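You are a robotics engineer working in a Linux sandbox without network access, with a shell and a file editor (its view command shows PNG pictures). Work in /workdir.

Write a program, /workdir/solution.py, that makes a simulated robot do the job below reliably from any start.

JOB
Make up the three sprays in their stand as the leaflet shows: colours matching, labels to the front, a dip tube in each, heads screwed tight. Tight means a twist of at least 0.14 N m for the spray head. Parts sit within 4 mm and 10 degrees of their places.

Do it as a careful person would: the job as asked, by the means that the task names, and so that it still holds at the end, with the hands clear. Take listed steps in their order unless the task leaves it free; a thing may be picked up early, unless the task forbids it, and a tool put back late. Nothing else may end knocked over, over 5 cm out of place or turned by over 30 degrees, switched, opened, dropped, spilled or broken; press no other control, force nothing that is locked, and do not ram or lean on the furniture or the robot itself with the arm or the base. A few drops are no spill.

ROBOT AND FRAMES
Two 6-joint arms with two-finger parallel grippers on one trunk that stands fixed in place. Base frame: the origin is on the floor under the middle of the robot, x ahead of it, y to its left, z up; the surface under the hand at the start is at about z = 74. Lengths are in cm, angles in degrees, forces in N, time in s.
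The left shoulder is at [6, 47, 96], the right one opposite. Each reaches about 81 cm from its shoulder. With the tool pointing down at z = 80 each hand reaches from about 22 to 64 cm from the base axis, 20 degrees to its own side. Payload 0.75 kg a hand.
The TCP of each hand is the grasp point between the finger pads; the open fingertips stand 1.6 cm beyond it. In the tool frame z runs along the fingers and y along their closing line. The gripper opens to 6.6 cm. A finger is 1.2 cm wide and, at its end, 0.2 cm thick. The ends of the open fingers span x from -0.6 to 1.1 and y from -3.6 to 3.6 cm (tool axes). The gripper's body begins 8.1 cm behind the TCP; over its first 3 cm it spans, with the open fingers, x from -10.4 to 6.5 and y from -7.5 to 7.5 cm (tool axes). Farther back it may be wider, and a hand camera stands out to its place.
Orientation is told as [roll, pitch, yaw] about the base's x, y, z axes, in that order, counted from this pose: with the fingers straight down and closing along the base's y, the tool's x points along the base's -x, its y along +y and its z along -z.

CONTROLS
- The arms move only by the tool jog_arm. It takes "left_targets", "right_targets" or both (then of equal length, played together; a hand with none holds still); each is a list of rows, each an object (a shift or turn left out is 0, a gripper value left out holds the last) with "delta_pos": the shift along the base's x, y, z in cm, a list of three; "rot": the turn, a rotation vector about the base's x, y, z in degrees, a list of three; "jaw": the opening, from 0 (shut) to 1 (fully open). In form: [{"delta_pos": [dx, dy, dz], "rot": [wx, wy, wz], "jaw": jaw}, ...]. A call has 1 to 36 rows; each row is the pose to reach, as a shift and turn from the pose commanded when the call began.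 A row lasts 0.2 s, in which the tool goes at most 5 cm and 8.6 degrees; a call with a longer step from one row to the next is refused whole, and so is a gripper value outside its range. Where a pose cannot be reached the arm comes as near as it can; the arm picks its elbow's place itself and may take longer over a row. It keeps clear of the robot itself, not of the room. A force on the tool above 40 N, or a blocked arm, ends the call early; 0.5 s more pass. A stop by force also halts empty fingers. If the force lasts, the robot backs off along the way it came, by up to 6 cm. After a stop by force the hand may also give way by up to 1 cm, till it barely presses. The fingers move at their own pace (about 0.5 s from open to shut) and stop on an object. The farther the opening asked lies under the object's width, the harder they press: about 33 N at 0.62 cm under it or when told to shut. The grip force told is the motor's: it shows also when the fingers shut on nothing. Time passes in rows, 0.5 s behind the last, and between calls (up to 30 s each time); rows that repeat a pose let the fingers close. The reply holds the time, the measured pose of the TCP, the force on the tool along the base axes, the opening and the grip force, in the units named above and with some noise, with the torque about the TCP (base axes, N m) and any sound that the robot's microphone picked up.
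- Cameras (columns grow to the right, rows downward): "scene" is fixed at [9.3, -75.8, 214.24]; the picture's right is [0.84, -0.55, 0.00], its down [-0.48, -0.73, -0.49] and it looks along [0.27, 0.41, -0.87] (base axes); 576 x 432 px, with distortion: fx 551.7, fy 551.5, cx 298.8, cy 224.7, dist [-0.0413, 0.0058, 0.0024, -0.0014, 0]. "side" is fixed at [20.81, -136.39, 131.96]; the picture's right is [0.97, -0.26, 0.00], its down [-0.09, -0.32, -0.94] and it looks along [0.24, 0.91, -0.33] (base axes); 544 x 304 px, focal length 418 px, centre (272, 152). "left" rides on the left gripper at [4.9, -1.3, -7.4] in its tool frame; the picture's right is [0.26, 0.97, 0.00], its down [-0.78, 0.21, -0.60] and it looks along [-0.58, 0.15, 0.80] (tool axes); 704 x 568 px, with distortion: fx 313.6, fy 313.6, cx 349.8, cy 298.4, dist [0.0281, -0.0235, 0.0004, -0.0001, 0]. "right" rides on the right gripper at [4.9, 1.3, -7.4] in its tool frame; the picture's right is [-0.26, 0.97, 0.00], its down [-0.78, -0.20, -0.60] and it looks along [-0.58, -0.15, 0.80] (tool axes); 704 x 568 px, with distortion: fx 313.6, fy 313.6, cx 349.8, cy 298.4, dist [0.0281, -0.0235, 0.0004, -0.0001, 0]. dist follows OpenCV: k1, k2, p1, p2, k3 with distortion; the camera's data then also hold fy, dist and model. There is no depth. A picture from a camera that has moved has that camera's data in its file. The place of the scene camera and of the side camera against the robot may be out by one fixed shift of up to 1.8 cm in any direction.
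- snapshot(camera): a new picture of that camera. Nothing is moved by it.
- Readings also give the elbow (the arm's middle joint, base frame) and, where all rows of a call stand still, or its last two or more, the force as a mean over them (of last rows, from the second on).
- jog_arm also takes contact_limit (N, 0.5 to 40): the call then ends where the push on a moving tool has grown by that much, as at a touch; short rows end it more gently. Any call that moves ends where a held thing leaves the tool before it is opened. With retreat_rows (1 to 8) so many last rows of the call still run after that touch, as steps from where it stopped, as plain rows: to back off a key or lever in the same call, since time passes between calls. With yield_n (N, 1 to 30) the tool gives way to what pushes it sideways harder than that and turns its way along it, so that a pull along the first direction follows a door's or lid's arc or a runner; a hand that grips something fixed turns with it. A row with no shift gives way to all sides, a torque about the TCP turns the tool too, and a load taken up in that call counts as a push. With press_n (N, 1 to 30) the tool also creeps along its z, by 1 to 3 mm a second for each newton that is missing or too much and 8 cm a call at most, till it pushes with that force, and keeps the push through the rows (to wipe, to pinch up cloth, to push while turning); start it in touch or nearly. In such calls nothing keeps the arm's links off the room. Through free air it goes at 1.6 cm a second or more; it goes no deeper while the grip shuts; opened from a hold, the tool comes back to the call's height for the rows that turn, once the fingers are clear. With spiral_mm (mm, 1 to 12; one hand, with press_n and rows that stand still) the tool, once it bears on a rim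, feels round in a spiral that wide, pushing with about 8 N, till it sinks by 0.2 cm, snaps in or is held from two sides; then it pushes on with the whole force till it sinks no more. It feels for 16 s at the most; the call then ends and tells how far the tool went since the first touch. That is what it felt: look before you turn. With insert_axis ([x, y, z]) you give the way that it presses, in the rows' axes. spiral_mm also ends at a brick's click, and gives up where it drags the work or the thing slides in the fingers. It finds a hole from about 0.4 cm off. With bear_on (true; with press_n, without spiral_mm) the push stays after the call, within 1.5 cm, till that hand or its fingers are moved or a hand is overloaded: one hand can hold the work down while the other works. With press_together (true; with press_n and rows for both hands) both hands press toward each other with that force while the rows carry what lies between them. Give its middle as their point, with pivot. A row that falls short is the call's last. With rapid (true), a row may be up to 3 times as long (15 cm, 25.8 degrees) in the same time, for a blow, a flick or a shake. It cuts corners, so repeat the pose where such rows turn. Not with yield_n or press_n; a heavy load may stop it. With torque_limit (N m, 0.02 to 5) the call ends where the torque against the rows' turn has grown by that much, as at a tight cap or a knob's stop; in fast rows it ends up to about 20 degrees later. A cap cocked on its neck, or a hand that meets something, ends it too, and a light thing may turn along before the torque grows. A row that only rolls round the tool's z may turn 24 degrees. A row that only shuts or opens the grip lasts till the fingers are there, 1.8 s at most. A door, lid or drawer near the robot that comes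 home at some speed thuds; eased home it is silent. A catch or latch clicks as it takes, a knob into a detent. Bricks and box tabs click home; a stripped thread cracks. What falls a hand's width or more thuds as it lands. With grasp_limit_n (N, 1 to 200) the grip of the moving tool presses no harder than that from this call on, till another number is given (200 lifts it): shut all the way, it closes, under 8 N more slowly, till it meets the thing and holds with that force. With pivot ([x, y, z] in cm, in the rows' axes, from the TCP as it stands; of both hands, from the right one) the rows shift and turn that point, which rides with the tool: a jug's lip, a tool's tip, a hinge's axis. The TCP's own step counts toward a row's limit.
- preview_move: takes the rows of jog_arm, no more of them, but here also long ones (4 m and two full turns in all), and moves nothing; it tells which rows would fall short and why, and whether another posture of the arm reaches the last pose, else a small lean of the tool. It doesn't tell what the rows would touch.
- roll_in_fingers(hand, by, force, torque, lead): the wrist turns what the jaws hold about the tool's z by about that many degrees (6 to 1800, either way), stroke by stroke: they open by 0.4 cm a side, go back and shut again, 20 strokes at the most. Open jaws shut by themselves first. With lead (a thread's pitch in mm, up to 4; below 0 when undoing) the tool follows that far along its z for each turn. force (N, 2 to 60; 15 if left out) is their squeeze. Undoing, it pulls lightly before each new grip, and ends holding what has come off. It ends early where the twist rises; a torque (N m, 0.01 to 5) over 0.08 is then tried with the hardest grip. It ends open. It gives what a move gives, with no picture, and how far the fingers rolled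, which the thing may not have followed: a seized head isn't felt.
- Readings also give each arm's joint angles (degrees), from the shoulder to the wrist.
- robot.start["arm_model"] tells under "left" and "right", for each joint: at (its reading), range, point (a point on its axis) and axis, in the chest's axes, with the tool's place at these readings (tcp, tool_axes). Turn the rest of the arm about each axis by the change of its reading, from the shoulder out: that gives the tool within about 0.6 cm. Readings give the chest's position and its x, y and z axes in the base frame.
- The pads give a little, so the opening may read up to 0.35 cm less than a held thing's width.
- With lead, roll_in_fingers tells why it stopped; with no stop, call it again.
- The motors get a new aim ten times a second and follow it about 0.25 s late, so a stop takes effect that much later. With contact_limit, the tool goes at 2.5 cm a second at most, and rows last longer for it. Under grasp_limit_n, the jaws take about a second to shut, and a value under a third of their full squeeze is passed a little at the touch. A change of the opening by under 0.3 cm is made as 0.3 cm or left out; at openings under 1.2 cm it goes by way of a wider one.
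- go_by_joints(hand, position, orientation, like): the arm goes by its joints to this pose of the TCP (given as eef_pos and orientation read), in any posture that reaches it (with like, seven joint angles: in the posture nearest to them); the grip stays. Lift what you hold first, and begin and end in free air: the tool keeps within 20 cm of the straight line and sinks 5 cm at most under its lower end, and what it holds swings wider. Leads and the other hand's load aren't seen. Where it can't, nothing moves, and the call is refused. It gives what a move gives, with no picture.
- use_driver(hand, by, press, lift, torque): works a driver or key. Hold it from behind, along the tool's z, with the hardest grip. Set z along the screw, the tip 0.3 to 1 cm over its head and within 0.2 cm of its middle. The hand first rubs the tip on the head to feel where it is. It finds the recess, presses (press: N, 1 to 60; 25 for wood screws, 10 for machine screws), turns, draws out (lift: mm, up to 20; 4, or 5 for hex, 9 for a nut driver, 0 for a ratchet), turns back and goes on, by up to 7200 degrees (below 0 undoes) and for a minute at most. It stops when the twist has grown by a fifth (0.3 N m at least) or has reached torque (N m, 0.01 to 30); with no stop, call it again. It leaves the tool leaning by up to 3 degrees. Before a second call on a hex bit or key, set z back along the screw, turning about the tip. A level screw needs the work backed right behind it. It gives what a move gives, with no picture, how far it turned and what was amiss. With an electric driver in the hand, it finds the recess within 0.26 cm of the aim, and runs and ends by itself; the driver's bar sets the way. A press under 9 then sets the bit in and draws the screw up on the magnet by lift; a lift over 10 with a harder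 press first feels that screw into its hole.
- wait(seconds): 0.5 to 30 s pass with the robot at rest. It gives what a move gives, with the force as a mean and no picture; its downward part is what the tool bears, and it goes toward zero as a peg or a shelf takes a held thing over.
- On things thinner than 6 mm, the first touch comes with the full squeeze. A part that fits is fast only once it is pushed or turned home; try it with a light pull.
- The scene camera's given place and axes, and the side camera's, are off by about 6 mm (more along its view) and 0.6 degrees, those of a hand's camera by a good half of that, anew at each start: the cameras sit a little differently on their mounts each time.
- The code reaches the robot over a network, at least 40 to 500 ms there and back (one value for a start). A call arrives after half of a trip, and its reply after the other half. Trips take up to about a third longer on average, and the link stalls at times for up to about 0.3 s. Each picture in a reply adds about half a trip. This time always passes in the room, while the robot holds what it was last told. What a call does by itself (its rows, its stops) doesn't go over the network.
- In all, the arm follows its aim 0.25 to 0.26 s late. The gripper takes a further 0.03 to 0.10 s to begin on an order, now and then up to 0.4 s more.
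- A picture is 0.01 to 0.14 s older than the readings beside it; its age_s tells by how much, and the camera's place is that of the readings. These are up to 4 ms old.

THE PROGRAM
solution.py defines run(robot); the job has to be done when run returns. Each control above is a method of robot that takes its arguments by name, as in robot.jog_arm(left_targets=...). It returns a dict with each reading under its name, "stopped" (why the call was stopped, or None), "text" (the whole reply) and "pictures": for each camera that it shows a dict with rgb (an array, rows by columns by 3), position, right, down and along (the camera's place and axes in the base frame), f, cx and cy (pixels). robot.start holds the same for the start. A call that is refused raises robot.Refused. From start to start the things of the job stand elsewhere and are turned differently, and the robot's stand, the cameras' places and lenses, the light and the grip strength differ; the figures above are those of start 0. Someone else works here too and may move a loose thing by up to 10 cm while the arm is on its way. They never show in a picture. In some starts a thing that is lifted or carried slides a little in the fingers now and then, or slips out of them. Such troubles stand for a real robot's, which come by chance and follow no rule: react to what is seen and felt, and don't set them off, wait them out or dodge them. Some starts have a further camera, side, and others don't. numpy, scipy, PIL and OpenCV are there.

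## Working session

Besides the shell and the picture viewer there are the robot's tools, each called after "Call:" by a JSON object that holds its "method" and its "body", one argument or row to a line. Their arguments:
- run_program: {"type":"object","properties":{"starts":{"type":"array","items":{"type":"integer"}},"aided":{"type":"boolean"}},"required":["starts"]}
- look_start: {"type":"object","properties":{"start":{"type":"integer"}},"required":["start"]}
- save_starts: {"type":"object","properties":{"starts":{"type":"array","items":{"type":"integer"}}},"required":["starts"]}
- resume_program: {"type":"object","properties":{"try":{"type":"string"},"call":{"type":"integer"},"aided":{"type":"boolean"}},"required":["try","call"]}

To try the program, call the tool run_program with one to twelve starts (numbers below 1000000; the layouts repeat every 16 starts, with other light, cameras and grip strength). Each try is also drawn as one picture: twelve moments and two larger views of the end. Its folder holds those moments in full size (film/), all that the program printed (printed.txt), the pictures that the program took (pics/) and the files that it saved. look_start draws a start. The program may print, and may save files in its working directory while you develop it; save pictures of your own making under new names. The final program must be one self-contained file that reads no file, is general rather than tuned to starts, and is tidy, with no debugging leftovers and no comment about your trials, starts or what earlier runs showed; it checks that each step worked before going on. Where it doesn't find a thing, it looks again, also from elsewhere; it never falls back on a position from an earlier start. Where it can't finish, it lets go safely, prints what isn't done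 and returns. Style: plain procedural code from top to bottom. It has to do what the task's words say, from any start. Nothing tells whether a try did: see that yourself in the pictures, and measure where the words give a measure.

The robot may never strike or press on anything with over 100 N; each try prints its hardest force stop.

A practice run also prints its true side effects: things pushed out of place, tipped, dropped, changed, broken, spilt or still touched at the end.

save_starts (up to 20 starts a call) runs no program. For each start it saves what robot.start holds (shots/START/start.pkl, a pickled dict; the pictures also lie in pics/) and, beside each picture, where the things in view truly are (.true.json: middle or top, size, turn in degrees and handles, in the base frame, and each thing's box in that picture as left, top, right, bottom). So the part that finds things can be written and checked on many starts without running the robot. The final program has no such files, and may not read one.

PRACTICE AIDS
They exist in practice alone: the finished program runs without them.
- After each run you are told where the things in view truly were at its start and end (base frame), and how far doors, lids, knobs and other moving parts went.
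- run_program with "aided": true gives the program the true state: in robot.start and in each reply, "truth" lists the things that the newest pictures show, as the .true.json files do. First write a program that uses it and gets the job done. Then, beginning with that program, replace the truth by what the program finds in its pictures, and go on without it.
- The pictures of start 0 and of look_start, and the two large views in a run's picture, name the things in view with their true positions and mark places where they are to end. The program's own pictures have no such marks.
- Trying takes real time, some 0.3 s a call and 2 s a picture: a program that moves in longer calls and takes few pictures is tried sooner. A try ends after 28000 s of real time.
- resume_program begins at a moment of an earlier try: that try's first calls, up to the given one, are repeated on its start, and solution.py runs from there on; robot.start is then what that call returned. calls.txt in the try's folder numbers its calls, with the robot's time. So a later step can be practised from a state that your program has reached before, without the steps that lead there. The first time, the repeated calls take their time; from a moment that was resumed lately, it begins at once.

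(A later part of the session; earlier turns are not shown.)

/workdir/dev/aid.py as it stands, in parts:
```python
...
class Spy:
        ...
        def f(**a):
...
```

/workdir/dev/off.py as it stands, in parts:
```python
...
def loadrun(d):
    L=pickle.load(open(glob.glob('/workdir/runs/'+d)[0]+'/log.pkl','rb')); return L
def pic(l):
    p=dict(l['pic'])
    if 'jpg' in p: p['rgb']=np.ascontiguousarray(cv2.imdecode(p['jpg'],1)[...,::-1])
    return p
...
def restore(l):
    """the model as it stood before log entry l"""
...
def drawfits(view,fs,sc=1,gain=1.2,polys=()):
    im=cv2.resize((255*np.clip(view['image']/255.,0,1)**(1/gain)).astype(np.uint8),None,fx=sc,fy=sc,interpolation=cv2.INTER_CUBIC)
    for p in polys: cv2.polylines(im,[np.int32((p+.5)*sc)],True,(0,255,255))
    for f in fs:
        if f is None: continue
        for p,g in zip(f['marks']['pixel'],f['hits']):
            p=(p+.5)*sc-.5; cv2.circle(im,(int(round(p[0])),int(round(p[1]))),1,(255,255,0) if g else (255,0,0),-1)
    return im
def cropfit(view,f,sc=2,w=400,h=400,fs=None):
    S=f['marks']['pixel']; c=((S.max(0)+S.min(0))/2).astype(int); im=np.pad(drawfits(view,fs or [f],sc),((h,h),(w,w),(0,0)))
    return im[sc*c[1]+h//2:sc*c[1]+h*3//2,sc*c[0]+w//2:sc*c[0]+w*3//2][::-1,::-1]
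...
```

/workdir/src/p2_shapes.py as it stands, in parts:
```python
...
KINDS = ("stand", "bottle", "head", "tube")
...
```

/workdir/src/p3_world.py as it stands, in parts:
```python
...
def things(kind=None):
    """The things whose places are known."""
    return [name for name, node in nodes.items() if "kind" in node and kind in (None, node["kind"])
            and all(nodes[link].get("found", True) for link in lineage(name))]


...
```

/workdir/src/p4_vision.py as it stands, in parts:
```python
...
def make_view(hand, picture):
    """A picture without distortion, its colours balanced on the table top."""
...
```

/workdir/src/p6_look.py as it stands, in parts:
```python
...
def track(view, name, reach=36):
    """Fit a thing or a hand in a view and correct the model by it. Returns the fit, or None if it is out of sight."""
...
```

Call:
{"method": "run_program", "body": {
  "starts": [44,45,46,47],
  "aided": true
}}

```text
start 44: the program ran to its end; ended at 802 s after 418 calls; force stops 0; side effects: refill blue is still touched; picture: runs/016_start44/film.png
truly, at the start (base frame, cm): spray stand middle [47.4, -6.4, 76.1], turned -94.0 degrees; refill bottle middle [47.0, 16.2, 81.9], turned -116.0 degrees; dip tube middle [53.5, 32.1, 82.0], turned 86.0 degrees; refill bottle middle [40.7, 33.4, 81.9], turned 2.0 degrees; dip tube middle [53.0, 24.6, 82.0], turned 86.0 degrees; refill bottle middle [43.9, 25.4, 81.9], turned 1.0 degrees; dip tube middle [52.8, 17.4, 82.0], turned 86.0 degrees; spray head middle [36.5, -46.1, 79.7], turned -8.0 degrees; spray head middle [38.5, -31.1, 79.7], turned -8.0 degrees; spray head middle [39.5, -38.9, 79.7], turned -8.0 degrees; bottle and tube board middle [47.7, 25.1, 77.0], turned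 -94.0 degrees; spray head board middle [39.3, -38.8, 75.7], turned -98.0 degrees
truly, at the end (base frame, cm): spray stand middle [28.6, -9.4, 76.1], turned -95.0 degrees; refill bottle middle [26.5, 47.0, 100.0], turned 3.0 degrees; dip tube middle [53.5, 32.1, 82.0], turned 86.0 degrees; refill bottle middle [28.5, -9.5, 82.3], turned -97.0 degrees; dip tube middle [53.0, 24.6, 82.0], turned 86.0 degrees; refill bottle middle [27.7, -20.6, 82.3], turned -94.0 degrees; dip tube middle [52.8, 17.4, 82.0], turned 86.0 degrees; spray head middle [36.5, -46.1, 79.7], turned -8.0 degrees; spray head middle [38.5, -31.1, 79.7], turned -8.0 degrees; spray head middle [39.5, -38.9, 79.7], turned -8.0 degrees; spray head board middle [39.3, -38.8, 75.7], turned -98.0 degrees; bottle and tube board middle [47.7, 25.1, 77.0], turned -94.0 degrees
c179 t288 TROUBLE the blue bottle is not where it was
c248 t402 TROUBLE the blue bottle did not go into its seat
c275 t445 TROUBLE the dip tube 3 is not to be seen
c311 t544 TROUBLE the right hand was stopped on its way
c314 t548 TROUBLE no clear way for the right hand
c343 t614 TROUBLE the dip tube 3 is not to be seen
c379 t706 TROUBLE the right hand was stopped on its way
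c416 t791 TROUBLE the right hand was stopped on its way
end t802 cpu142 calls418 pics108

start 45: the program ran to its end; ended at 1255 s after 934 calls; force stops 0; side effects: none; picture: runs/016_start45/film.png
truly, at the start (base frame, cm): spray stand middle [42.4, -6.0, 76.1], turned -94.0 degrees; refill bottle middle [35.2, 15.4, 81.9], turned -95.0 degrees; dip tube middle [47.1, 31.2, 82.0], turned 86.0 degrees; refill bottle middle [40.0, 34.9, 81.9], turned 140.0 degrees; dip tube middle [46.6, 23.7, 82.0], turned 86.0 degrees; refill bottle middle [37.4, 24.5, 81.9], turned 1.0 degrees; dip tube middle [46.3, 16.5, 82.0], turned 86.0 degrees; spray head middle [37.8, -47.1, 79.7], turned 17.0 degrees; spray head middle [33.5, -32.5, 79.7], turned 17.0 degrees; spray head middle [37.6, -39.2, 79.7], turned 17.0 degrees; bottle and tube board middle [41.2, 24.2, 77.0], turned -94.0 degrees; spray head board middle [37.4, -39.2, 75.7], turned -73.0 degrees
truly, at the end (base frame, cm): spray stand middle [30.4, -8.6, 76.1], turned -77.0 degrees; refill bottle middle [27.8, 2.2, 82.3], turned -82.0 degrees; refill bottle middle [30.4, -8.5, 82.3], turned -82.0 degrees; refill bottle middle [32.9, -19.4, 82.3], turned -81.0 degrees; spray head middle [27.7, 3.1, 91.3], turned -81.0 degrees; spray head middle [30.2, -7.7, 91.3], turned -76.0 degrees; spray head middle [32.7, -18.6, 91.3], turned -77.0 degrees; spray head board middle [37.4, -39.2, 75.7], turned -73.0 degrees; bottle and tube board middle [41.2, 24.2, 77.0], turned -94.0 degrees; spray leaflet middle [65.1, -44.3, 87.3], turned -100.0 degrees
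c29 t54 TROUBLE the stand is not where it was
c415 t540 TROUBLE the fingers did not close on the dip tube 1
c764 t1006 TROUBLE the green head is not where it was
end t1255 cpu108 calls934 pics222

start 46: the program ran to its end; ended at 1209 s after 1025 calls; force stops 0; side effects: none; picture: runs/016_start46/film.png
truly, at the start (base frame, cm): spray stand middle [45.7, -2.3, 76.1], turned 14.0 degrees; refill bottle middle [35.3, 19.7, 81.9], turned -13.0 degrees; dip tube middle [42.7, 35.8, 82.0], turned 97.0 degrees; refill bottle middle [31.1, 38.4, 81.9], turned -157.0 degrees; dip tube middle [43.6, 28.3, 82.0], turned 97.0 degrees; refill bottle middle [33.1, 31.0, 81.9], turned 98.0 degrees; dip tube middle [44.7, 21.1, 82.0], turned 97.0 degrees; spray head middle [39.6, -39.1, 79.7], turned 18.0 degrees; spray head middle [34.9, -24.6, 79.7], turned 18.0 degrees; spray head middle [39.2, -31.2, 79.7], turned 18.0 degrees; bottle and tube board middle [38.2, 27.8, 77.0], turned -83.0 degrees; spray head board middle [39.0, -31.3, 75.7], turned -72.0 degrees
truly, at the end (base frame, cm): spray stand middle [36.5, -7.0, 76.1], turned -31.0 degrees; refill bottle middle [26.8, -1.2, 82.3], turned -35.0 degrees; dip tube middle [26.9, -1.2, 83.4], turned -102.0 degrees; refill bottle middle [36.5, -7.1, 82.3], turned -36.0 degrees; dip tube middle [36.6, -7.0, 83.4], turned 51.0 degrees; refill bottle middle [46.1, -12.8, 82.3], turned -36.0 degrees; dip tube middle [46.1, -12.9, 83.4], turned 154.0 degrees; spray head middle [26.1, -0.8, 91.3], turned -28.0 degrees; spray head middle [35.8, -6.6, 91.3], turned -33.0 degrees; spray head middle [45.3, -12.3, 91.3], turned -31.0 degrees; spray head board middle [39.0, -31.3, 75.7],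 turned -72.0 degrees; bottle and tube board middle [38.2, 27.8, 77.0], turned -83.0 degrees
c151 t200 TROUBLE the pink bottle did not stay in its place
end t1209 cpu89 calls1025 pics224

start 47: the program ran to its end; ended at 1330 s after 723 calls; force stops 0; side effects: refill pink head is still touched; picture: runs/016_start47/film.png
truly, at the start (base frame, cm): spray stand middle [42.5, -7.5, 76.1], turned -97.0 degrees; refill bottle middle [33.2, 13.5, 81.9], turned -127.0 degrees; dip tube middle [47.3, 30.1, 82.0], turned 83.0 degrees; refill bottle middle [41.2, 33.0, 81.9], turned 173.0 degrees; dip tube middle [46.4, 22.7, 82.0], turned 83.0 degrees; refill bottle middle [39.3, 23.7, 81.9], turned -59.0 degrees; dip tube middle [45.8, 15.4, 82.0], turned 83.0 degrees; spray head middle [32.5, -51.6, 79.7], turned -9.0 degrees; spray head middle [35.0, -36.6, 79.7], turned -9.0 degrees; spray head middle [35.8, -44.5, 79.7], turned -9.0 degrees; bottle and tube board middle [41.1, 23.4, 77.0], turned -97.0 degrees; spray head board middle [35.6, -44.4, 75.7], turned -99.0 degrees; spray leaflet middle [62.2, -39.3, 87.3], turned -106.0 degrees
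truly, at the end (base frame, cm): spray stand middle [28.7, -9.7, 76.1], turned -100.0 degrees; refill bottle middle [30.6, 1.2, 82.3], turned -97.0 degrees; dip tube middle [30.6, 1.2, 83.4], turned 89.0 degrees; refill bottle middle [28.7, -9.8, 82.3], turned -102.0 degrees; dip tube middle [28.7, -9.7, 83.4], turned 64.0 degrees; refill bottle middle [26.8, -20.7, 82.3], turned -98.0 degrees; dip tube middle [26.8, -20.7, 83.4], turned 122.0 degrees; spray head middle [32.5, -51.6, 79.7], turned -9.0 degrees; spray head middle [35.0, -36.6, 79.7], turned -9.0 degrees; spray head middle [27.4, -46.6, 104.3], turned 0.0 degrees; spray head board middle [35.6, -44.4, 75.7], turned -99.0 degrees; bottle and tube board middle [41.1, 23.4, 77.0], turned -97.0 degrees; spray leaflet middle [62.2, -39.3, 87.3], turned -106.0 degrees
c490 t795 TROUBLE the left hand was stopped on its way
c522 t862 TROUBLE the stand is not where it was
c554 t931 TROUBLE the stand is not where it was
c583 t987 TROUBLE the blue bottle is not to be seen
c611 t1046 TROUBLE the blue bottle is not to be seen
c647 t1138 TROUBLE the left hand was stopped on its way
c684 t1227 TROUBLE the left hand was stopped on its way
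c721 t1319 TROUBLE the left hand was stopped on its way
end t1330 cpu115 calls723 pics179
```

View /workdir/runs/016_start46/film.png

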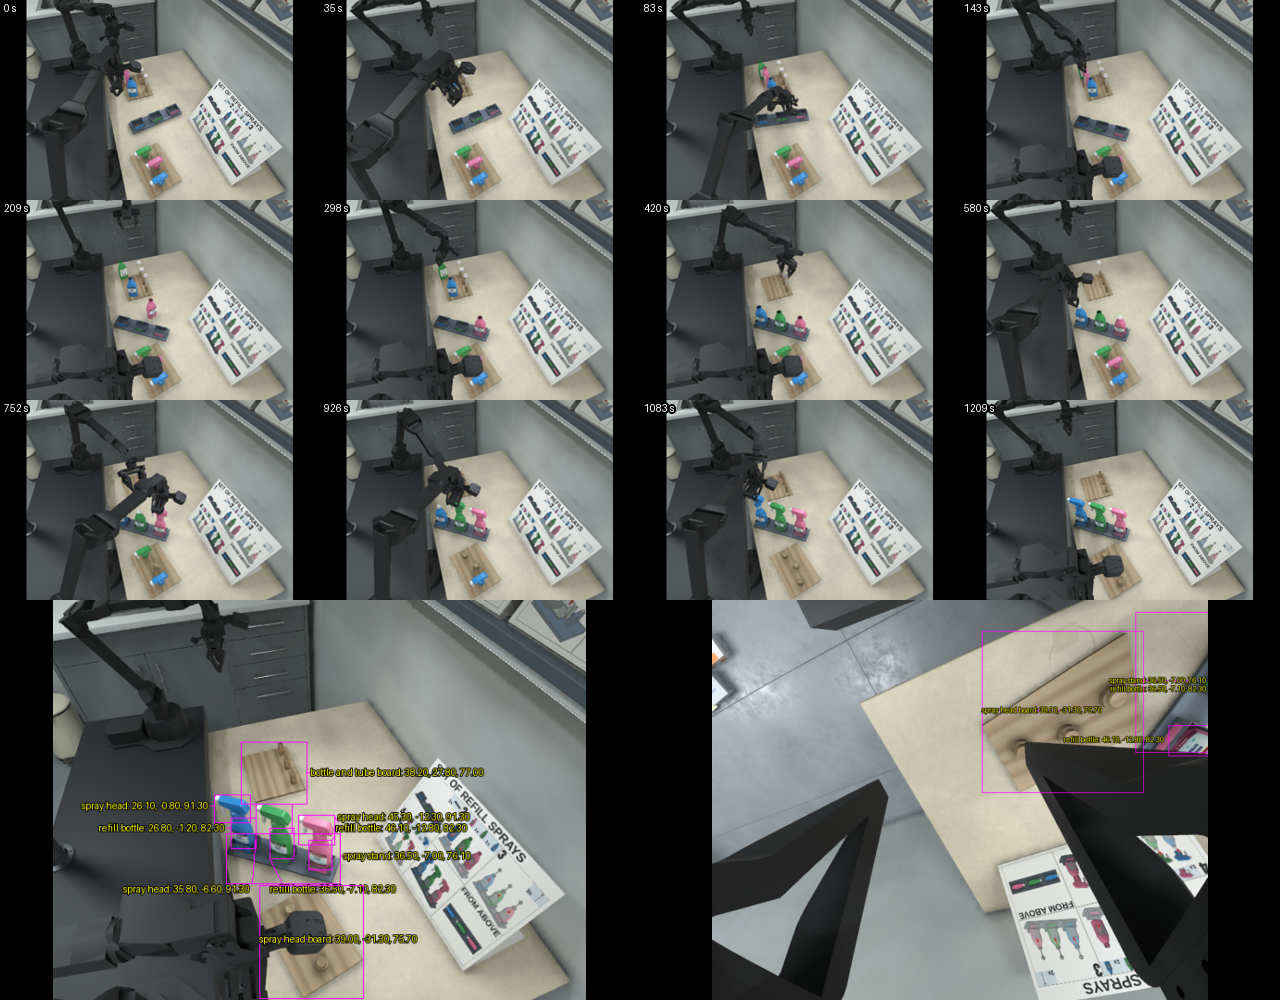

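```bash
cd /workdir; grep -v '^   #' runs/016_start46/notes.txt | cut -c1-190 | head -150
```

```text
c26 t35 pull right 0 6 [46.1  -2.02] to [37.77 -0.03] yaw -2 cost 14.4 left 0.0 tilt 0
c43 t68 pulled [-2.21  0.98  0.  ] [4.5, -18.7, 2.4] 4.97 None
c44 t70 pulled [ 0.34 -0.34  0.  ] [7.9, -0.2, -12.9] 4.94 None
c50 t76 pull right 2 7 [38.09  0.14] to [37.06 -5.62] yaw -36 cost 7.9 left 0.0 tilt 30
c67 t100 pulled [ 0.79 -0.63  0.  ] [8.5, 18.1, -7.8] 4.99 None
c68 t102 pulled [ 0.79 -0.57  0.  ] [1.1, 19.1, -3.3] 4.99 None
c69 t103 pulled [ 0.27 -0.23  0.  ] [-12.5, -0.9, -2.1] 5.02 None
c78 t114 carry pink bottle left to None [44.  2.] cost 7.2 tilt 8
c146 t195 lowered pink bottle [ 0.01  0.13 -0.22 -0.03 -0.05 -0.25]
        true [43.8, 1.2, 81.6] y29.0 t4 z[74.4, 88.9] | est-true [ 0.21  0.75 -0.75] y0.8 t0.1
c151 t200 placed pink bottle [ 0.06 -0.09 -0.13  0.06 -0.11 -0.01]
        true [44.0, 0.7, 81.1] y29.0 t0 z[74.0, 88.2] | est-true [ 0.1   1.23 -0.01] y0.9 t0.1
c151 t200 TROUBLE the pink bottle did not stay in its place
Traceback (most recent call last):
  File "solution.py", line 1644, in work
    while steps < 70 and next_step():
                         ~~~~~~~~~^^
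  File "solution.py", line 1600, in next_step
    carry(name, plan_carry(name, *seats(name)[0]))
    ~~~~~^^^^^^^^^^^^^^^^^^^^^^^^^^^^^^^^^^^^^^^^^
  File "solution.py", line 1354, in carry
    place(hand, name, parent, pose)
    ~~~~~^^^^^^^^^^^^^^^^^^^^^^^^^^
  File "solution.py", line 1286, in place
    raise Trouble("the %s did not stay in its place" % name)
<run_path>.Trouble: the pink bottle did not stay in its place

c179 t238 carry pink bottle right to stand [11.2  0. ] cost 1.2 tilt 15
c215 t283 lowered pink bottle [ 0.33 -0.31 -0.27  0.2   0.14 -0.25]
        true [46.2, -12.8, 82.4] y-31.0 t1 z[75.2, 89.5] | est-true [ 0.54  0.41 -0.35] y-0.1 t0.5
c220 t288 placed pink bottle [ 0.15  0.04  0.11 -0.02  0.11 -0.01]
        true [46.1, -12.7, 82.3] y-31.0 t0 z[75.2, 89.4] | est-true [ 0.47  0.4  -0.01] y0.3 t0.2
c220 t288 carry green bottle left to stand [0. 0.] cost 1.7 tilt 15
c294 t363 lowered green bottle [-0.08 -0.52 -0.21  0.13 -0.02 -0.01]
        true [36.4, -7.0, 82.9] y-31.0 t1 z[75.7, 90.0] | est-true [ 0.59  0.29 -0.62] y0.0 t0.5
c299 t368 placed green bottle [-0.07  0.07  0.09  0.06  0.03 -0.02]
        true [36.5, -6.9, 82.3] y-31.0 t0 z[75.2, 89.4] | est-true [ 0.52  0.23 -0.02] y0.3 t0.1
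c299 t368 carry blue bottle left to stand [-11.2   0. ] cost 0.0 tilt 0
c340 t406 lowered blue bottle [-0.11  0.3   0.03  0.01 -0.05 -0.47]
        true [26.6, -1.2, 82.4] y-31.0 t2 z[75.2, 89.6] | est-true [ 0.76  0.14 -0.58] y0.3 t0.3
c345 t411 placed blue bottle [ 0.19  0.18  0.52  0.06  0.   -0.03]
        true [26.8, -1.3, 82.3] y-31.0 t0 z[75.2, 89.4] | est-true [ 0.59  0.24 -0.04] y0.8 t0.3
c345 t411 carry dip tube 1 left to blue bottle [0. 0.] cost 6.6 tilt 8
c402 t465 lowered dip tube 1 [-0.44 -0.69  0.12  0.2  -0.22  0.06]
        true [26.8, -1.4, 83.4] y158.0 t0 z[76.2, 90.6] | est-true [ 0.6   0.11 -0.03] y171.3 t0.6
c407 t470 placed dip tube 1 [ 0.04 -0.19  0.51  0.06 -0.11  0.01]
        true [26.8, -1.4, 83.4] y158.0 t0 z[76.2, 90.6] | est-true [ 0.55  0.19 -0.08] y171.7 t0.2
c407 t470 carry dip tube 1 right to pink bottle [0. 0.] cost 0.4 tilt 8
c443 t515 lowered dip tube 1 [ 0.55 -0.59  0.29  0.23  0.09  0.1 ]
        true [46.1, -12.8, 83.4] y158.0 t0 z[76.2, 90.6] | est-true [0.64 0.34 0.04] y172.0 t0.8
c448 t520 placed dip tube 1 [ 0.06 -0.04  0.39  0.01 -0.01 -0.01]
        true [46.1, -12.8, 83.4] y158.0 t0 z[76.2, 90.6] | est-true [ 0.49  0.38 -0.07] y172.0 t0.1
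c448 t520 carry dip tube 2 left to blue bottle [0. 0.] cost 6.3 tilt 8
c488 t567 lowered dip tube 2 [-0.41 -0.33  0.23  0.21 -0.04  0.02]
        true [26.9, -1.3, 83.3] y59.0 t0 z[76.1, 90.5] | est-true [0.59 0.17 0.05] y-89.6 t0.6
c493 t572 placed dip tube 2 [-0.1  -0.08  0.46  0.04  0.03  0.01]
        true [26.9, -1.2, 83.4] y59.0 t0 z[76.2, 90.6] | est-true [ 0.48  0.16 -0.06] y-89.4 t0.3
c493 t572 carry dip tube 2 right to green bottle [0. 0.] cost 0.3 tilt 8
c564 t640 lowered dip tube 2 [ 0.68 -0.17 -0.05  0.08  0.27  0.05]
        true [36.6, -6.9, 83.4] y59.0 t0 z[76.2, 90.6] | est-true [ 0.49  0.37 -0.03] y-89.4 t0.6
c569 t644 placed dip tube 2 [ 0.16  0.12 -0.25  0.05  0.13  0.01]
        true [36.6, -6.9, 83.4] y59.0 t0 z[76.2, 90.6] | est-true [ 0.45  0.3  -0.06] y-89.6 t0.2
c569 t644 carry dip tube 3 left to blue bottle [0. 0.] cost 0.3 tilt 8
c607 t687 lowered dip tube 3 [-0.18 -0.19  0.1   0.02  0.02 -0.1 ]
        true [26.8, -1.1, 83.3] y-102.0 t0 z[76.1, 90.5] | est-true [ 0.54  0.11 -0.05] y71.6 t0.5
c612 t692 placed dip tube 3 [-0.04  0.02 -0.05 -0.04  0.04 -0.01]
        true [26.8, -1.2, 83.4] y-102.0 t0 z[76.2, 90.6] | est-true [ 0.52  0.23 -0.07] y71.4 t0.2
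c612 t692 carry pink head right to pink bottle [0. 0.] cost 0.5 tilt 0
c683 t754 lowered pink head [ 0.45 -0.42 -0.23  0.16  0.06  0.08]
        true [45.4, -12.4, 92.1] y-27.0 t1 z[88.6, 95.7] | est-true [0.6  0.33 0.05] y0.3 t0.6
c684 t757 stroke pink head 91 z 88.57 0.03 None
c698 t782 stroke pink head 270 z 88.42 -0.01 None
c712 t804 stroke pink head 451 z 88.17 0.04 None
c732 t830 stroke pink head 631 z 87.99 0.04 None
c746 t849 stroke pink head 675 z 87.98 0.05 None
c748 t857 STOP stopped in row 8 (right hand): the torque grew by the amount asked; the commanded pose is now the measured one
c748 t860 stroke pink head 744 z 87.91 0.33 stopped in row 8 (right hand): the torque grew by the amount asked; th
c751 t863 carry green head right to green bottle [0. 0.] cost 0.0 tilt 0
c838 t936 lowered green head [0.25 0.36 0.27 0.03 0.12 0.06]
        true [35.7, -6.5, 92.1] y-26.0 t0 z[88.6, 95.6] | est-true [0.63 0.29 0.04] y-0.0 t0.4
c839 t940 stroke green head 80 z 88.62 0.04 None
c854 t966 stroke green head 259 z 88.41 0.03 None
c871 t991 stroke green head 440 z 88.19 0.08 None
c894 t1019 stroke green head 620 z 87.92 0.02 None
c917 t1045 stroke green head 675 z 87.91 0.05 None
c919 t1053 STOP stopped in row 9 (right hand): the torque grew by the amount asked; the commanded pose is now the measured one
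c919 t1057 stroke green head 748 z 87.87 0.35 stopped in row 9 (right hand): the torque grew by the amount asked; th
c922 t1061 carry blue head right to blue bottle [0. 0.] cost 0.0 tilt 0
c959 t1098 lowered blue head [ 0.35 -0.1   0.05 -0.07  0.08  0.09]
        true [26.0, -0.9, 92.1] y-26.0 t0 z[88.6, 95.6] | est-true [0.5  0.38 0.07] y-0.6 t0.5
c960 t1101 stroke blue head 66 z 88.65 0.04 None
c973 t1125 stroke blue head 246 z 88.39 0.05 None
c990 t1149 stroke blue head 427 z 88.26 0.03 None
c1001 t1169 stroke blue head 607 z 87.97 0.03 None
c1019 t1191 stroke blue head 675 z 87.88 0.03 None
c1021 t1199 STOP stopped in row 9 (right hand): the torque grew by the amount asked; the commanded pose is now the measured one
c1021 t1202 stroke blue head 746 z 87.79 0.41 stopped in row 9 (right hand): the torque grew by the amount asked; th
```

```bash
cd /workdir; cat > dev/n.sh <<'E'
#!/bin/bash
# notes of a run without tracebacks' bodies
grep -v '^    [a-z~^ ]*[a-z~^(]\|^Traceback\|^<run_path\|^$' /workdir/runs/$1*/notes.txt | sed 's/  File "solution.py", line [0-9]*, in /   in /' 
E
chmod +x dev/n.sh; grep -v '^    [a-z~^]\|^Traceback\|^<run_path\|^$\|^ *[~^]*$' runs/016_start44/notes.txt | sed 's/  File "solution.py", line [0-9]*, in /   in /' | cut -c1-230 | head -150
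```

```text
c26 t42 pull right 1 8 [47.6  -6.99] to [33.6  -6.99] yaw -94 cost 12.5 left 0.0 tilt 15
   #8 c29 r aim<grasp<pull<draw_stand_closer: s(329 0.78 0.7) gh(15 1.00 0.3)
   #9 c35 r aim<grasp<pull<draw_stand_closer: s(267 0.94 2.0)
c37 t76 pulled [-1.69  0.81 -0.  ] [19.4, 5.2, -2.0] 5.02 None
c38 t79 pulled [-0.29  0.35 -0.  ] [14.3, -1.4, -0.8] 4.98 None
   #10 c44 r pull<draw_stand_closer: s(242 0.82 1.0)
c44 t86 pull right 1 4 [33.66 -7.37] to [ 28.46 -10.37] yaw -94 cost 4.5 left 0.0 tilt 0
   #11 c47 r aim<grasp<pull<draw_stand_closer: s(299 0.81 0.9) gh(92 0.94 0.6)
   #12 c53 r aim<grasp<pull<draw_stand_closer: s(332 0.56 0.7) gh(42 1.00 0.3)
c55 t105 pulled [-0.99 -0.08 -0.  ] [17.0, 15.9, -9.1] 4.95 None
c56 t106 pulled [-0.18  0.17 -0.  ] [17.1, 11.4, -8.1] 4.95 None
   #13 c62 r pull<draw_stand_closer: s(298 0.95 1.3) bh(48 0.92 0.4) gh(74 0.94 0.2) ph(38 0.96 0.2)
   #14 c65 r read_front: bb(97 0.84 1.6) gb(63 1.00 1.3) pb(148 0.91 0.5) dt2(73 0.15 0.2) dt3(88 0.31 0.2)
c65 t123 carry pink bottle left to None [40. -2.] cost 6.2 tilt 15
   #15 c69 l aim<grasp<pick: bb(47 0.02 0.2) gb(101 0.91 1.6) pb(74 1.00 0.6) dt3(100 0.90 0.9)
   #16 c72 l aim<grasp<pick: bb(48 0.02 0.1) gb(97 0.91 0.6) pb(78 1.00 0.6) dt3(91 0.90 0.3)
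   #17 c76 l aim<grasp<pick: bb(50 0.00 0.0) gb(121 0.90 0.5) pb(87 0.99 1.0) dt3(93 0.73 0.5)
   #18 c80 l pick: bb(48 0.15 0.3) gb(42 1.00 0.7) pb(57 0.79 1.2) dt3(87 0.91 0.5)
   #19 c83 l lower<place: s(147 0.83 1.8) gb(42 1.00 0.1) pb(60 0.92 1.2)
   #20 c85 l aim<lower<place: s(149 0.83 0.7) gb(42 1.00 0.1) pb(58 0.97 0.4)
   #21 c88 l aim<lower<place: s(149 0.83 1.0) gb(44 1.00 0.4) pb(57 0.96 0.3)
   #22 c92 l lower<place: s(154 0.89 0.8) gb(34 1.00 0.5) pb(56 0.98 0.3)
c92 t166 lowered pink bottle [-0.33 -0.19  0.01  0.18 -0.09 -0.2 ]
        true [40.1, -1.8, 81.5] y0.0 t1 z[74.4, 88.6] | est-true [ 0.06 -0.25 -0.6 ] y0.0 t0.4
   #23 c97 l place: s(165 0.95 0.7) bb(95 0.89 0.8) gb(54 1.00 0.5) pb(70 1.00 1.0) dt2(27 1.00 0.2) dt3(48 0.95 0.4)
c97 t173 placed pink bottle [-0.03  0.01 -0.17  0.13 -0.19 -0.01]
        true [40.0, -1.7, 81.1] y0.0 t0 z[74.0, 88.2] | est-true [ 0.13 -0.48 -0.01] y-0.2 t0.0
c97 t173 carry pink bottle right to stand [11.2  0. ] cost 0.0 tilt 0
   #24 c101 r aim<grasp<pick: s(207 0.98 0.6) pb(92 0.71 0.7) bh(34 0.89 0.3) gh(78 0.97 0.5) ph(47 0.91 0.2)
   #25 c104 r aim<grasp<pick: s(215 0.80 1.4) pb(127 0.72 0.8) bh(33 0.86 0.2) gh(89 0.97 0.4) ph(47 0.96 0.2)
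   #26 c108 r pick: s(154 0.97 0.5) pb(112 0.39 1.1)
   #27 c112 r lower<place: s(223 0.86 1.3) pb(104 0.85 1.7)
   #28 c114 r aim<lower<place: s(224 0.86 0.4) pb(103 0.85 0.5)
   #29 c117 r aim<lower<place: s(221 0.86 1.3) pb(103 0.85 0.3)
   #30 c123 r aim<lower<place: s(228 0.87 1.0) pb(97 0.86 0.3)
   #31 c128 r aim<lower<place: s(228 0.86 0.6) pb(101 0.86 0.1)
   #32 c133 r lower<place: s(228 0.86 0.7) pb(66 0.88 0.5)
c133 t225 lowered pink bottle [-0.09 -0.18 -0.08  0.04 -0.1  -0.32]
        true [27.8, -20.7, 82.5] y-95.0 t2 z[75.3, 89.7] | est-true [-0.32 -0.29 -0.52] y-0.3 t0.2
   #33 c138 r place: s(177 0.93 0.8) pb(66 0.94 0.7)
c138 t231 placed pink bottle [-0.25 -0.01 -0.07 -0.01 -0.06 -0.03]
        true [27.7, -20.6, 82.3] y-94.0 t0 z[75.2, 89.4] | est-true [-0.16 -0.37 -0.03] y-1.3 t0.3
c138 t231 carry green bottle left to stand [0. 0.] cost 1.1 tilt 15
   #34 c142 l aim<grasp<pick: gb(114 0.95 0.7) dt3(29 0.65 0.3)
   #35 c145 l aim<grasp<pick: gb(152 0.93 1.0) dt3(25 0.65 0.3)
   #36 c149 l pick: gb(128 0.75 2.0) dt3(68 0.74 0.5)
   #37 c152 l lower<place: s(157 0.76 1.3) gb(119 0.83 1.1) gh(30 0.97 0.3) ph(17 1.00 0.1)
   #38 c154 l aim<lower<place: s(157 0.75 0.4) gb(116 0.84 1.5) gh(30 0.97 0.1) ph(17 1.00 0.1)
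   #39 c160 l aim<lower<place: s(160 0.79 0.7) gb(111 0.87 0.9) gh(36 0.99 0.3) ph(21 0.95 0.3)
   #40 c166 l aim<lower<place: s(169 0.85 0.5) gb(111 0.88 0.5) gh(41 0.95 0.9) ph(16 1.00 0.4)
   #41 c171 l lower<place: s(199 0.93 0.6) gb(75 0.88 0.6) gh(60 0.93 0.4) ph(20 1.00 0.3)
c171 t276 lowered green bottle [-0.02  0.19 -0.1   0.04 -0.13  0.06]
        true [28.4, -9.4, 82.7] y-97.0 t1 z[75.6, 89.9] | est-true [ 0.06 -0.46 -0.35] y1.7 t0.2
   #42 c176 l place: s(166 0.95 0.3) gb(75 0.99 0.9) pb(45 1.00 1.0) bh(40 0.89 0.3) gh(56 0.94 0.3) ph(35 0.93 0.2)
c176 t283 placed green bottle [ 0.36  0.12 -0.89 -0.05 -0.11 -0.  ]
        true [28.5, -9.5, 82.3] y-97.0 t0 z[75.2, 89.4] | est-true [-0.05 -0.25 -0.01] y0.9 t0.4
c176 t283 carry blue bottle left to stand [-11.2   0. ] cost 0.0 tilt 0
   #43 c179 l aim<grasp<pick: s(31 0.26 0.5) bb(96 0.52 0.4) dt1(52 0.99 0.6) dt2(33 0.97 0.5) dt3(80 0.90 0.4)
c179 t288 TROUBLE the blue bottle is not where it was
   in work
   in next_step
   in carry
   in pick
   in grasp
   in aim
   #52 c210 r read_front: s(358 0.93 1.1) bb(16 0.88 0.8) gb(102 0.76 0.9) bh(34 0.71 0.2)
c210 t349 carry blue bottle left to stand [-11.2   0. ] cost 0.0 tilt 0
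   #53 c214 l aim<grasp<pick: s(81 0.86 0.7) bb(86 0.76 1.0) gb(44 1.00 0.3) pb(36 1.00 0.3) bh(21 0.83 0.4) gh(59 0.96 0.1) ph(30 0.91 0.2) dt1(81 0.96 0.9)
   #54 c217 l aim<grasp<pick: s(80 0.86 0.9) bb(88 0.75 0.7) gb(42 0.98 0.3) pb(34 1.00 0.5) bh(21 0.83 0.1) gh(55 0.96 0.2) ph(30 0.88 0.2) dt1(79 0.96 0.4)
   #55 c223 l aim<grasp<pick: s(90 0.79 0.7) bb(114 0.49 0.5) gb(35 1.00 0.2) pb(13 1.00 0.1) gh(62 0.95 0.4) ph(18 0.94 0.2) dt1(116 0.89 0.9)
   #56 c226 l aim<grasp<pick: s(84 0.85 0.3) bb(86 0.74 0.2) gb(43 0.98 0.2) pb(36 1.00 0.2) bh(21 0.83 0.2) gh(58 0.95 0.1) ph(31 0.90 0.1) dt1(81 0.95 0.3)
   #57 c234 l pick: s(35 0.97 0.3) bb(89 0.63 1.3) gb(19 1.00 0.3) pb(34 1.00 0.1) bh(21 0.83 0.2) gh(56 0.96 0.1) ph(19 0.86 0.1) dt1(75 0.91 0.6)
   #58 c237 l lower<place: s(120 0.87 1.1) bb(83 0.67 0.4) gb(52 1.00 0.5) pb(46 1.00 0.3) bh(36 0.88 0.7) gh(38 0.95 0.2) ph(27 1.00 0.2)
   #59 c239 l aim<lower<place: s(118 0.86 0.2) bb(83 0.67 0.3) gb(52 1.00 0.2) pb(46 1.00 0.3) bh(33 0.90 0.2) gh(39 0.97 0.2) ph(27 0.96 0.1)
   #60 c242 l aim<lower<place: s(114 0.89 1.0) bb(80 0.66 0.1) gb(53 1.00 0.5) pb(47 1.00 0.4) bh(35 0.93 0.2) gh(40 0.94 0.3) ph(28 0.98 0.3)
   #61 c245 l aim<lower<place: s(115 0.86 0.6) bb(81 0.65 0.1) gb(54 1.00 0.3) pb(48 1.00 0.3) bh(36 0.90 0.3) gh(40 0.97 0.3) ph(27 0.94 0.1)
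c248 t402 TROUBLE the blue bottle did not go into its seat
   in work
   in next_step
   in carry
   in place
   in lower
c275 t445 TROUBLE the dip tube 3 is not to be seen
   in work
   in next_step
   #78 c306 r read_front: s(350 0.95 0.9) gb(102 0.75 0.6) pb(12 0.83 0.3) bh(15 0.58 0.0)
c306 t518 carry blue bottle left to stand [-11.2   0. ] cost 0.0 tilt 0
   #79 c310 l lower<place: s(119 0.69 1.8) bb(85 0.67 1.2) gb(52 1.00 0.9) pb(47 1.00 0.4) bh(36 0.90 0.4) gh(40 0.94 0.3) ph(28 0.96 0.1)
c311 t544 TROUBLE the right hand was stopped on its way
   in next_step
   in carry
   in place
   in lower
   in go_and_see
   in travel
c314 t548 TROUBLE no clear way for the right hand
   in work
   in survey
   in park
   in travel
c343 t614 TROUBLE the dip tube 3 is not to be seen
   in work
   in next_step
   #96 c374 r read_front: s(351 0.93 0.6) gb(100 0.86 0.5) pb(13 0.85 0.2) bh(28 0.68 0.1)
c374 t684 carry blue bottle left to stand [-11.2   0. ] cost 0.0 tilt 0
   #97 c378 l lower<place: s(126 0.83 1.5) bb(88 0.67 0.2) gb(49 1.00 0.8) pb(45 1.00 0.4) bh(32 0.93 0.3) gh(38 0.99 0.2) ph(26 0.96 0.0)
c379 t706 TROUBLE the right hand was stopped on its way
   in next_step
   in carry
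   in place
   in lower
   in go_and_see
   in travel
   #106 c411 r read_front: s(234 0.91 0.8) gb(97 0.79 3.0) pb(12 0.83 0.5) gh(21 1.00 0.4)
c411 t768 carry blue bottle left to stand [-11.2   0. ] cost 0.0 tilt 0
   #107 c415 l lower<place: s(122 0.89 1.6) bb(86 0.67 0.2) gb(49 1.00 0.5) pb(46 1.00 0.7) bh(34 0.91 0.2) gh(38 0.99 0.2) ph(26 0.92 0.2)
c416 t791 TROUBLE the right hand was stopped on its way
   in next_step
   in carry
   in place
   in lower
   in go_and_see
   in travel
```

View /workdir/runs/016_start44/film.png

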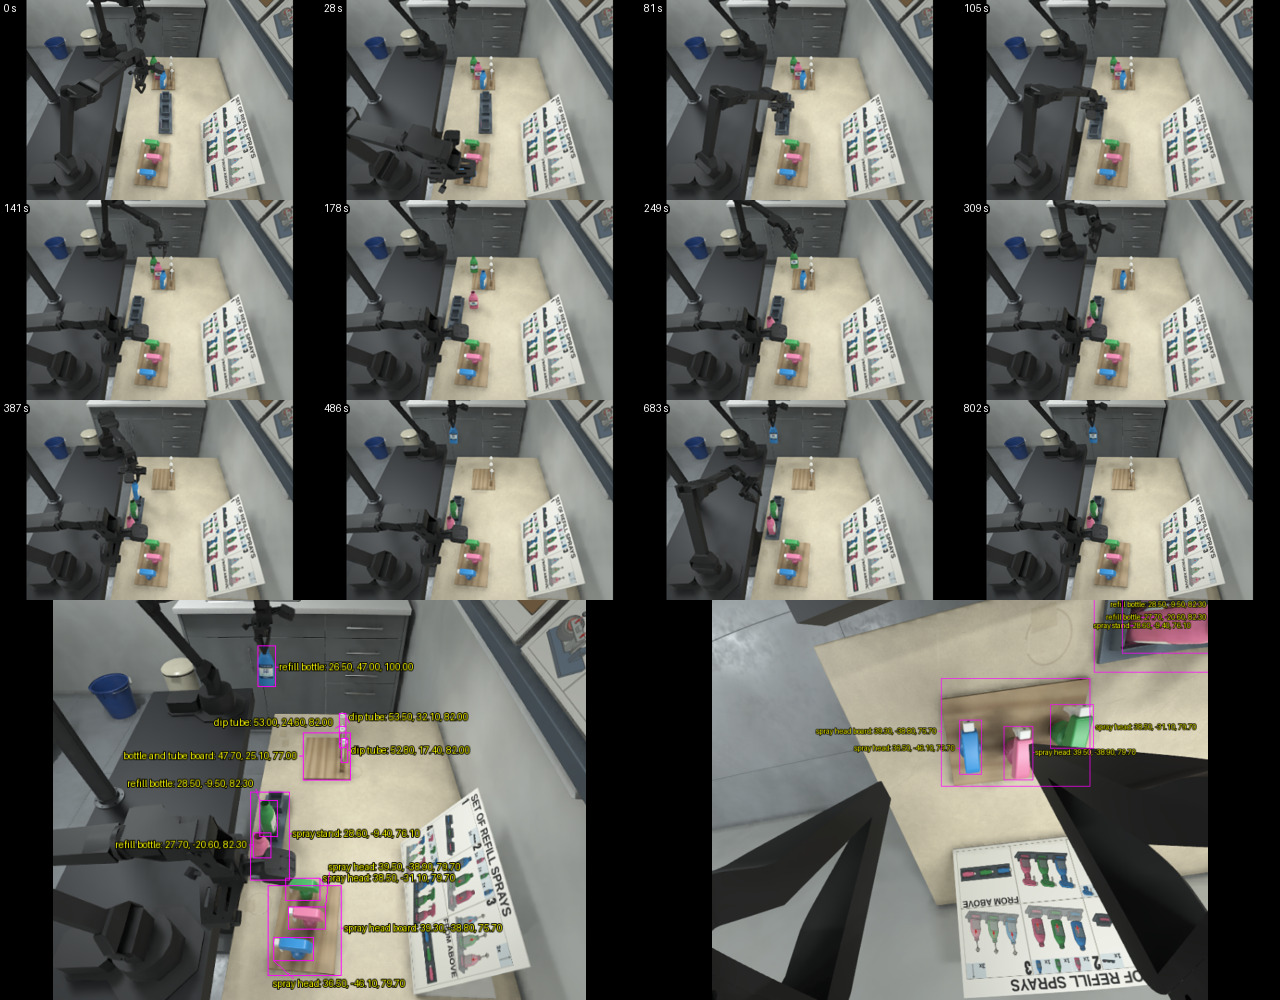

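```bash
cd /workdir; cat > dev/n.sh <<'E'
#!/bin/bash
grep -v '^    [a-z~^]\|^Traceback\|^<run_path\|^$\|^ *[~^]*$' /workdir/runs/$1/notes.txt | sed 's/  File "solution.py", line [0-9]*, in /   in /' | awk '/^   in /{printf "%s", $2"<"; p=1; next} p{print ""; p=0} {print}'
E
ls runs/016_start44; sed -n '244,250p;309,313p' runs/016_start44/calls.txt | cut -c1-600; dev/n.sh 016_start47 | grep -n -B6 -A3 TROUBLE | cut -c1-220 | head -70
```

```text
calls.txt
film
film.png
log.pkl
notes.txt
pics
printed.txt
solution.py
244 397.0 s wait
245 397.4 s snapshot
246 399.0 s jog_arm
247 400.5 s jog_arm
248 402.0 s jog_arm
249 403.4 s wait
250 404.7 s wait
309 530.0 s wait
310 530.4 s snapshot
311 543.5 s jog_arm
312 544.8 s wait
313 546.2 s wait
151-c468 t753 carry pink head right to pink bottle [0. 0.] cost 0.5 tilt 0
152-   #110 c472 r aim<grasp<pick: bh(175 0.92 1.0) gh(144 0.88 1.1) ph(158 0.95 0.9)
153-   #111 c478 r aim<grasp<pick: bh(186 0.94 0.5) gh(147 0.88 0.6) ph(156 0.96 0.9)
154-   #112 c482 r aim<grasp<pick: bh(105 0.76 1.2) gh(91 0.63 0.7) ph(222 0.87 0.8)
155-   #113 c486 r pick: bh(204 0.94 1.0) gh(134 0.94 0.8) ph(213 0.81 0.4)
156-   #114 c489 r lower<place: s(57 1.00 0.5) ph(191 0.79 0.5)
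157:c490 t795 TROUBLE the left hand was stopped on its way
158-next_step<carry<place<lower<go_and_see<travel<
159-   #123 c522 l read_front: s(302 0.35 1.3) bb(55 0.96 0.9) gb(104 0.81 1.2) bh(69 0.89 0.8) gh(13 0.35 0.2) ph(36 0.36 0.9) dt1(17 0.00 0.0) dt2(16 0.00 0.0)
160:c522 t862 TROUBLE the stand is not where it was
161-work<next_step<read_front<
162-   #132 c554 l read_front: s(313 0.38 1.1) bb(58 0.95 0.7) gb(105 0.86 1.1) bh(67 0.92 0.6) gh(13 0.35 0.1) ph(26 0.38 0.6) dt1(17 0.00 0.0) dt2(17 0.00 0.0)
163:c554 t931 TROUBLE the stand is not where it was
164-work<next_step<read_front<
165:c583 t987 TROUBLE the blue bottle is not to be seen
166-work<next_step<
167:c611 t1046 TROUBLE the blue bottle is not to be seen
168-work<next_step<
169-   #157 c642 l read_front: s(296 0.77 1.1) bb(39 0.74 0.5) gb(94 0.97 0.6) pb(51 0.69 0.4) gh(52 0.96 0.2) dt1(30 0.42 0.4) dt2(31 0.45 0.1)
170-c642 t1117 carry pink head right to pink bottle [0. 0.] cost 0.0 tilt 0
171-   #158 c646 r lower<place: s(57 1.00 0.4) gh(13 0.92 0.3) ph(185 0.73 1.3)
172:c647 t1138 TROUBLE the left hand was stopped on its way
173-next_step<carry<place<lower<go_and_see<travel<
174-   #167 c679 l read_front: s(316 0.88 0.7) bb(38 0.74 0.3) gb(90 0.82 0.4) bh(29 1.00 0.1) gh(17 0.73 0.2) ph(14 0.93 0.5) dt1(29 0.55 0.5) dt2(24 0.29 0.0)
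175-c679 t1206 carry pink head right to pink bottle [0. 0.] cost 0.0 tilt 0
176-   #168 c683 r lower<place: s(58 1.00 0.4) gh(18 0.50 0.1) ph(184 0.75 0.0)
177:c684 t1227 TROUBLE the left hand was stopped on its way
178-next_step<carry<place<lower<go_and_see<travel<
179-   #177 c716 l read_front: s(325 0.89 0.9) bb(36 0.83 0.2) gb(94 0.80 0.4) pb(17 1.00 0.2) bh(33 1.00 0.2) gh(34 0.84 0.3) dt1(27 0.36 0.5) dt2(21 0.09 0.0)
180-c716 t1297 carry pink head right to pink bottle [0. 0.] cost 0.0 tilt 0
181-   #178 c720 r lower<place: s(57 1.00 0.5) gh(21 0.67 0.4) ph(176 0.76 1.5)
182:c721 t1319 TROUBLE the left hand was stopped on its way
183-next_step<carry<place<lower<go_and_see<travel<
```

```bash
cd /workdir; dev/n.sh 016_start45 | grep -B4 -A2 TROUBLE | cut -c1-220 | head -70; dev/n.sh 016_start46 | grep -B6 TROUBLE | cut -c1-220; dev/n.sh 016_start45 | grep -v '^   #' | grep 'stroke\|carry\|pull' | cut -c1-100
```

```text
c26 t35 pull right 1 8 [42.35 -6.52] to [ 28.82 -10.14] yaw -95 cost 7.0 left 0.1 tilt 8
   #8 c29 r aim<grasp<pull<draw_stand_closer: s(320 0.00 0.0) gh(23 1.00 0.2)
c29 t54 TROUBLE the stand is not where it was
work<next_step<draw_stand_closer<pull<grasp<aim<
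   #17 c61 r read_front: s(449 0.95 1.3) bh(24 0.83 0.3) gh(98 0.95 0.2) ph(26 0.94 0.2)
--
c404 t525 carry dip tube 1 left to blue bottle [0. 0.] cost 0.0 tilt 0
   #102 c408 l aim<grasp<pick: s(27 0.93 0.3) pb(20 1.00 0.2) gh(26 1.00 0.1) ph(35 0.84 0.2) dt1(54 0.90 0.4)
   #103 c411 l aim<grasp<pick: s(27 0.89 0.1) pb(25 0.92 0.2) bh(19 0.82 0.2) gh(25 0.96 0.1) ph(37 0.73 0.1) dt1(52 0.94 0.5)
   #104 c414 l aim<grasp<pick: s(29 0.90 0.2) gh(18 0.89 0.2) ph(17 0.88 0.1) dt1(80 0.89 0.7)
c415 t540 TROUBLE the fingers did not close on the dip tube 1
work<next_step<carry<pick<grasp<
   #113 c447 r read_front: s(321 0.91 0.9) bb(41 0.54 0.8) gb(92 0.98 0.2) pb(39 0.67 0.7) gh(86 0.95 0.3) ph(17 1.00 0.5) dt2(31 0.45 0.1)
--
   #181 c754 r aim<grasp<tighten: s(133 0.86 0.7) bb(31 0.90 0.4) pb(16 0.50 0.9) gh(186 0.80 0.7) ph(62 0.00 0.0) dt1(34 0.92 0.2)
c756 t984 stroke green head 675 z 87.90 0.0 None
c758 t996 stroke green head 742 z 87.88 1.37 None
   #182 c764 r aim<grasp<tighten: s(162 0.56 0.2) bb(28 0.39 0.3) gh(116 0.17 0.5) ph(86 0.02 0.1) dt1(28 0.96 0.1)
c764 t1006 TROUBLE the green head is not where it was
work<next_step<tighten<grasp<aim<
   #191 c796 r read_front: s(310 0.92 1.2) bb(30 0.33 0.2) gb(78 0.97 0.8) pb(47 0.72 0.4) gh(150 0.69 1.7) ph(22 0.29 0.4)
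   #30 c146 l lower<place: s(168 0.74 0.6) bb(93 0.81 0.7) gb(15 0.80 0.3) pb(65 0.72 0.2)
c146 t195 lowered pink bottle [ 0.01  0.13 -0.22 -0.03 -0.05 -0.25]
        true [43.8, 1.2, 81.6] y29.0 t4 z[74.4, 88.9] | est-true [ 0.21  0.75 -0.75] y0.8 t0.1
   #31 c151 l place: s(195 0.69 1.0) bb(103 0.88 0.7) gb(35 0.86 0.3) pb(69 0.07 0.4) dt1(45 0.93 0.8) dt2(26 0.76 0.5)
c151 t200 placed pink bottle [ 0.06 -0.09 -0.13  0.06 -0.11 -0.01]
        true [44.0, 0.7, 81.1] y29.0 t0 z[74.0, 88.2] | est-true [ 0.1   1.23 -0.01] y0.9 t0.1
c151 t200 TROUBLE the pink bottle did not stay in its place
c26 t35 pull right 1 8 [42.35 -6.52] to [ 28.82 -10.14] yaw -95 cost 7.0 left 0.1 tilt 8
work<next_step<draw_stand_closer<pull<grasp<aim<
c61 t108 pull left 0 5 [34.53 -9.55] to [30.69 -9.1 ] yaw -73 cost 4.0 left 0.0 tilt 8
c75 t130 pulled [-0.45 -0.48  0.  ] [10.9, -12.5, -13.0] 5.0 None
c81 t136 carry pink bottle left to None [40. -2.] cost 6.1 tilt 15
c114 t180 carry pink bottle right to stand [11.2  0. ] cost 0.0 tilt 0
c161 t231 carry green bottle left to stand [0. 0.] cost 1.1 tilt 15
c202 t280 carry blue bottle left to stand [-11.2   0. ] cost 0.0 tilt 0
c243 t324 carry dip tube 3 left to blue bottle [0. 0.] cost 6.3 tilt 0
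c280 t367 carry dip tube 3 right to pink bottle [0. 0.] cost 0.7 tilt 8
c321 t425 carry dip tube 2 left to blue bottle [0. 0.] cost 6.2 tilt 0
c362 t476 carry dip tube 2 right to green bottle [0. 0.] cost 0.8 tilt 8
c404 t525 carry dip tube 1 left to blue bottle [0. 0.] cost 0.0 tilt 0
work<next_step<carry<pick<grasp<
c447 t593 carry dip tube 1 left to blue bottle [0. 0.] cost 0.0 tilt 0
c497 t649 carry pink head right to pink bottle [0. 0.] cost 0.5 tilt 0
c574 t722 stroke pink head 38 z 88.61 0.03 None
c595 t753 stroke pink head 220 z 88.41 0.08 None
c615 t780 stroke pink head 400 z 88.27 0.07 None
c632 t805 stroke pink head 583 z 87.94 0.1 None
c644 t823 stroke pink head 675 z 87.93 0.07 None
c646 t834 stroke pink head 749 z 87.89 0.34 stopped in row 7 (right hand): the torque grew by the am
c649 t837 carry green head right to green bottle [0. 0.] cost 0.0 tilt 0
c694 t887 stroke green head 29 z 88.59 0.03 None
c709 t914 stroke green head 206 z 88.48 0.09 None
c721 t934 stroke green head 385 z 88.22 0.08 None
c736 t958 stroke green head 565 z 88.00 0.07 None
c756 t984 stroke green head 675 z 87.90 0.0 None
c758 t996 stroke green head 742 z 87.88 1.37 None
c807 t1077 stroke green head 768 z 87.91 0.35 stopped in row 22 (right hand): the arm was blocked; t
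c810 t1081 carry blue head right to blue bottle [0. 0.] cost 0.0 tilt 0
c873 t1144 stroke blue head 19 z 88.71 0.06 None
c889 t1174 stroke blue head 331 z 88.30 0.04 None
c900 t1195 stroke blue head 512 z 88.05 0.05 None
c912 t1216 stroke blue head 676 z 88.08 0.09 None
c930 t1248 stroke blue head 746 z 87.82 0.2 stopped in row 8 (left hand): the torque grew by the amo
```

```bash
cd /workdir; cat > dev/v.py <<'E'
"""python3 dev/v.py run idx[:name] ...  -> m.png with fits"""
exec(open('/workdir/dev/off.py').read())
def redo(L,i):
    l=L[i]; restore(l); v=make_view(l['cam'],pic(l)); return v,{n:track(v,n) for k in KINDS for n in things(k)}
if sys.argv[0].endswith('v.py'):
    ims=[]; L=None
    for a in sys.argv[1:]:
        if 'start' in a: L=loadrun(a); continue
        i,*n=a.split(':'); v,F=redo(L,int(i))
        print(i,L[int(i)]['tag'],{k:(f['count'],round(f['share'],2),round(f['surprise'],1)) for k,f in F.items() if f})
        if n:
            n=[k for k in F if ''.join(w[0] for w in k.split())==n[0] or k[-1]==n[0]][0]; ims.append(cropfit(v,F[n],2,640,560,list(F.values())))
        else: ims.append(drawfits(v,F.values())[4:564,32:672][::-1,::-1])
    while len(ims)%2 and len(ims)>1: ims.append(ims[0]*0)
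    cv2.imwrite('/workdir/m.png',(np.vstack([np.hstack(ims[k:k+2]) for k in range(0,len(ims),2)]))[...,::-1])
E
python3 dev/v.py 016_start44 43:bb 61:bb 32:pb 016_start46 31:pb
```

```text
43 aim<grasp<pick {'stand': (30, np.float64(0.07), 0.4), 'blue bottle': (96, np.float64(0.53), 0.4), 'dip tube 1': (51, np.float64(0.99), 0.6), 'dip tube 2': (33, np.float64(0.97), 0.4), 'dip tube 3': (80, np.float64(0.93), 0.5)}
61 aim<lower<place {'stand': (115, np.float64(0.86), 0.6), 'blue bottle': (80, np.float64(0.68), 0.2), 'green bottle': (54, np.float64(1.0), 0.3), 'pink bottle': (48, np.float64(1.0), 0.3), 'blue head': (36, np.float64(0.9), 0.3), 'green head': (40, np.float64(0.97), 0.3), 'pink head': (27, np.float64(0.91), 0.1)}
32 lower<place {'stand': (228, np.float64(0.86), 0.8), 'pink bottle': (66, np.float64(0.88), 0.5)}
31 place {'stand': (195, np.float64(0.69), 1.1), 'blue bottle': (103, np.float64(0.88), 0.7), 'green bottle': (35, np.float64(0.89), 0.2), 'pink bottle': (69, np.float64(0.06), 0.4), 'dip tube 1': (45, np.float64(0.93), 0.7), 'dip tube 2': (26, np.float64(0.76), 0.5)}
```

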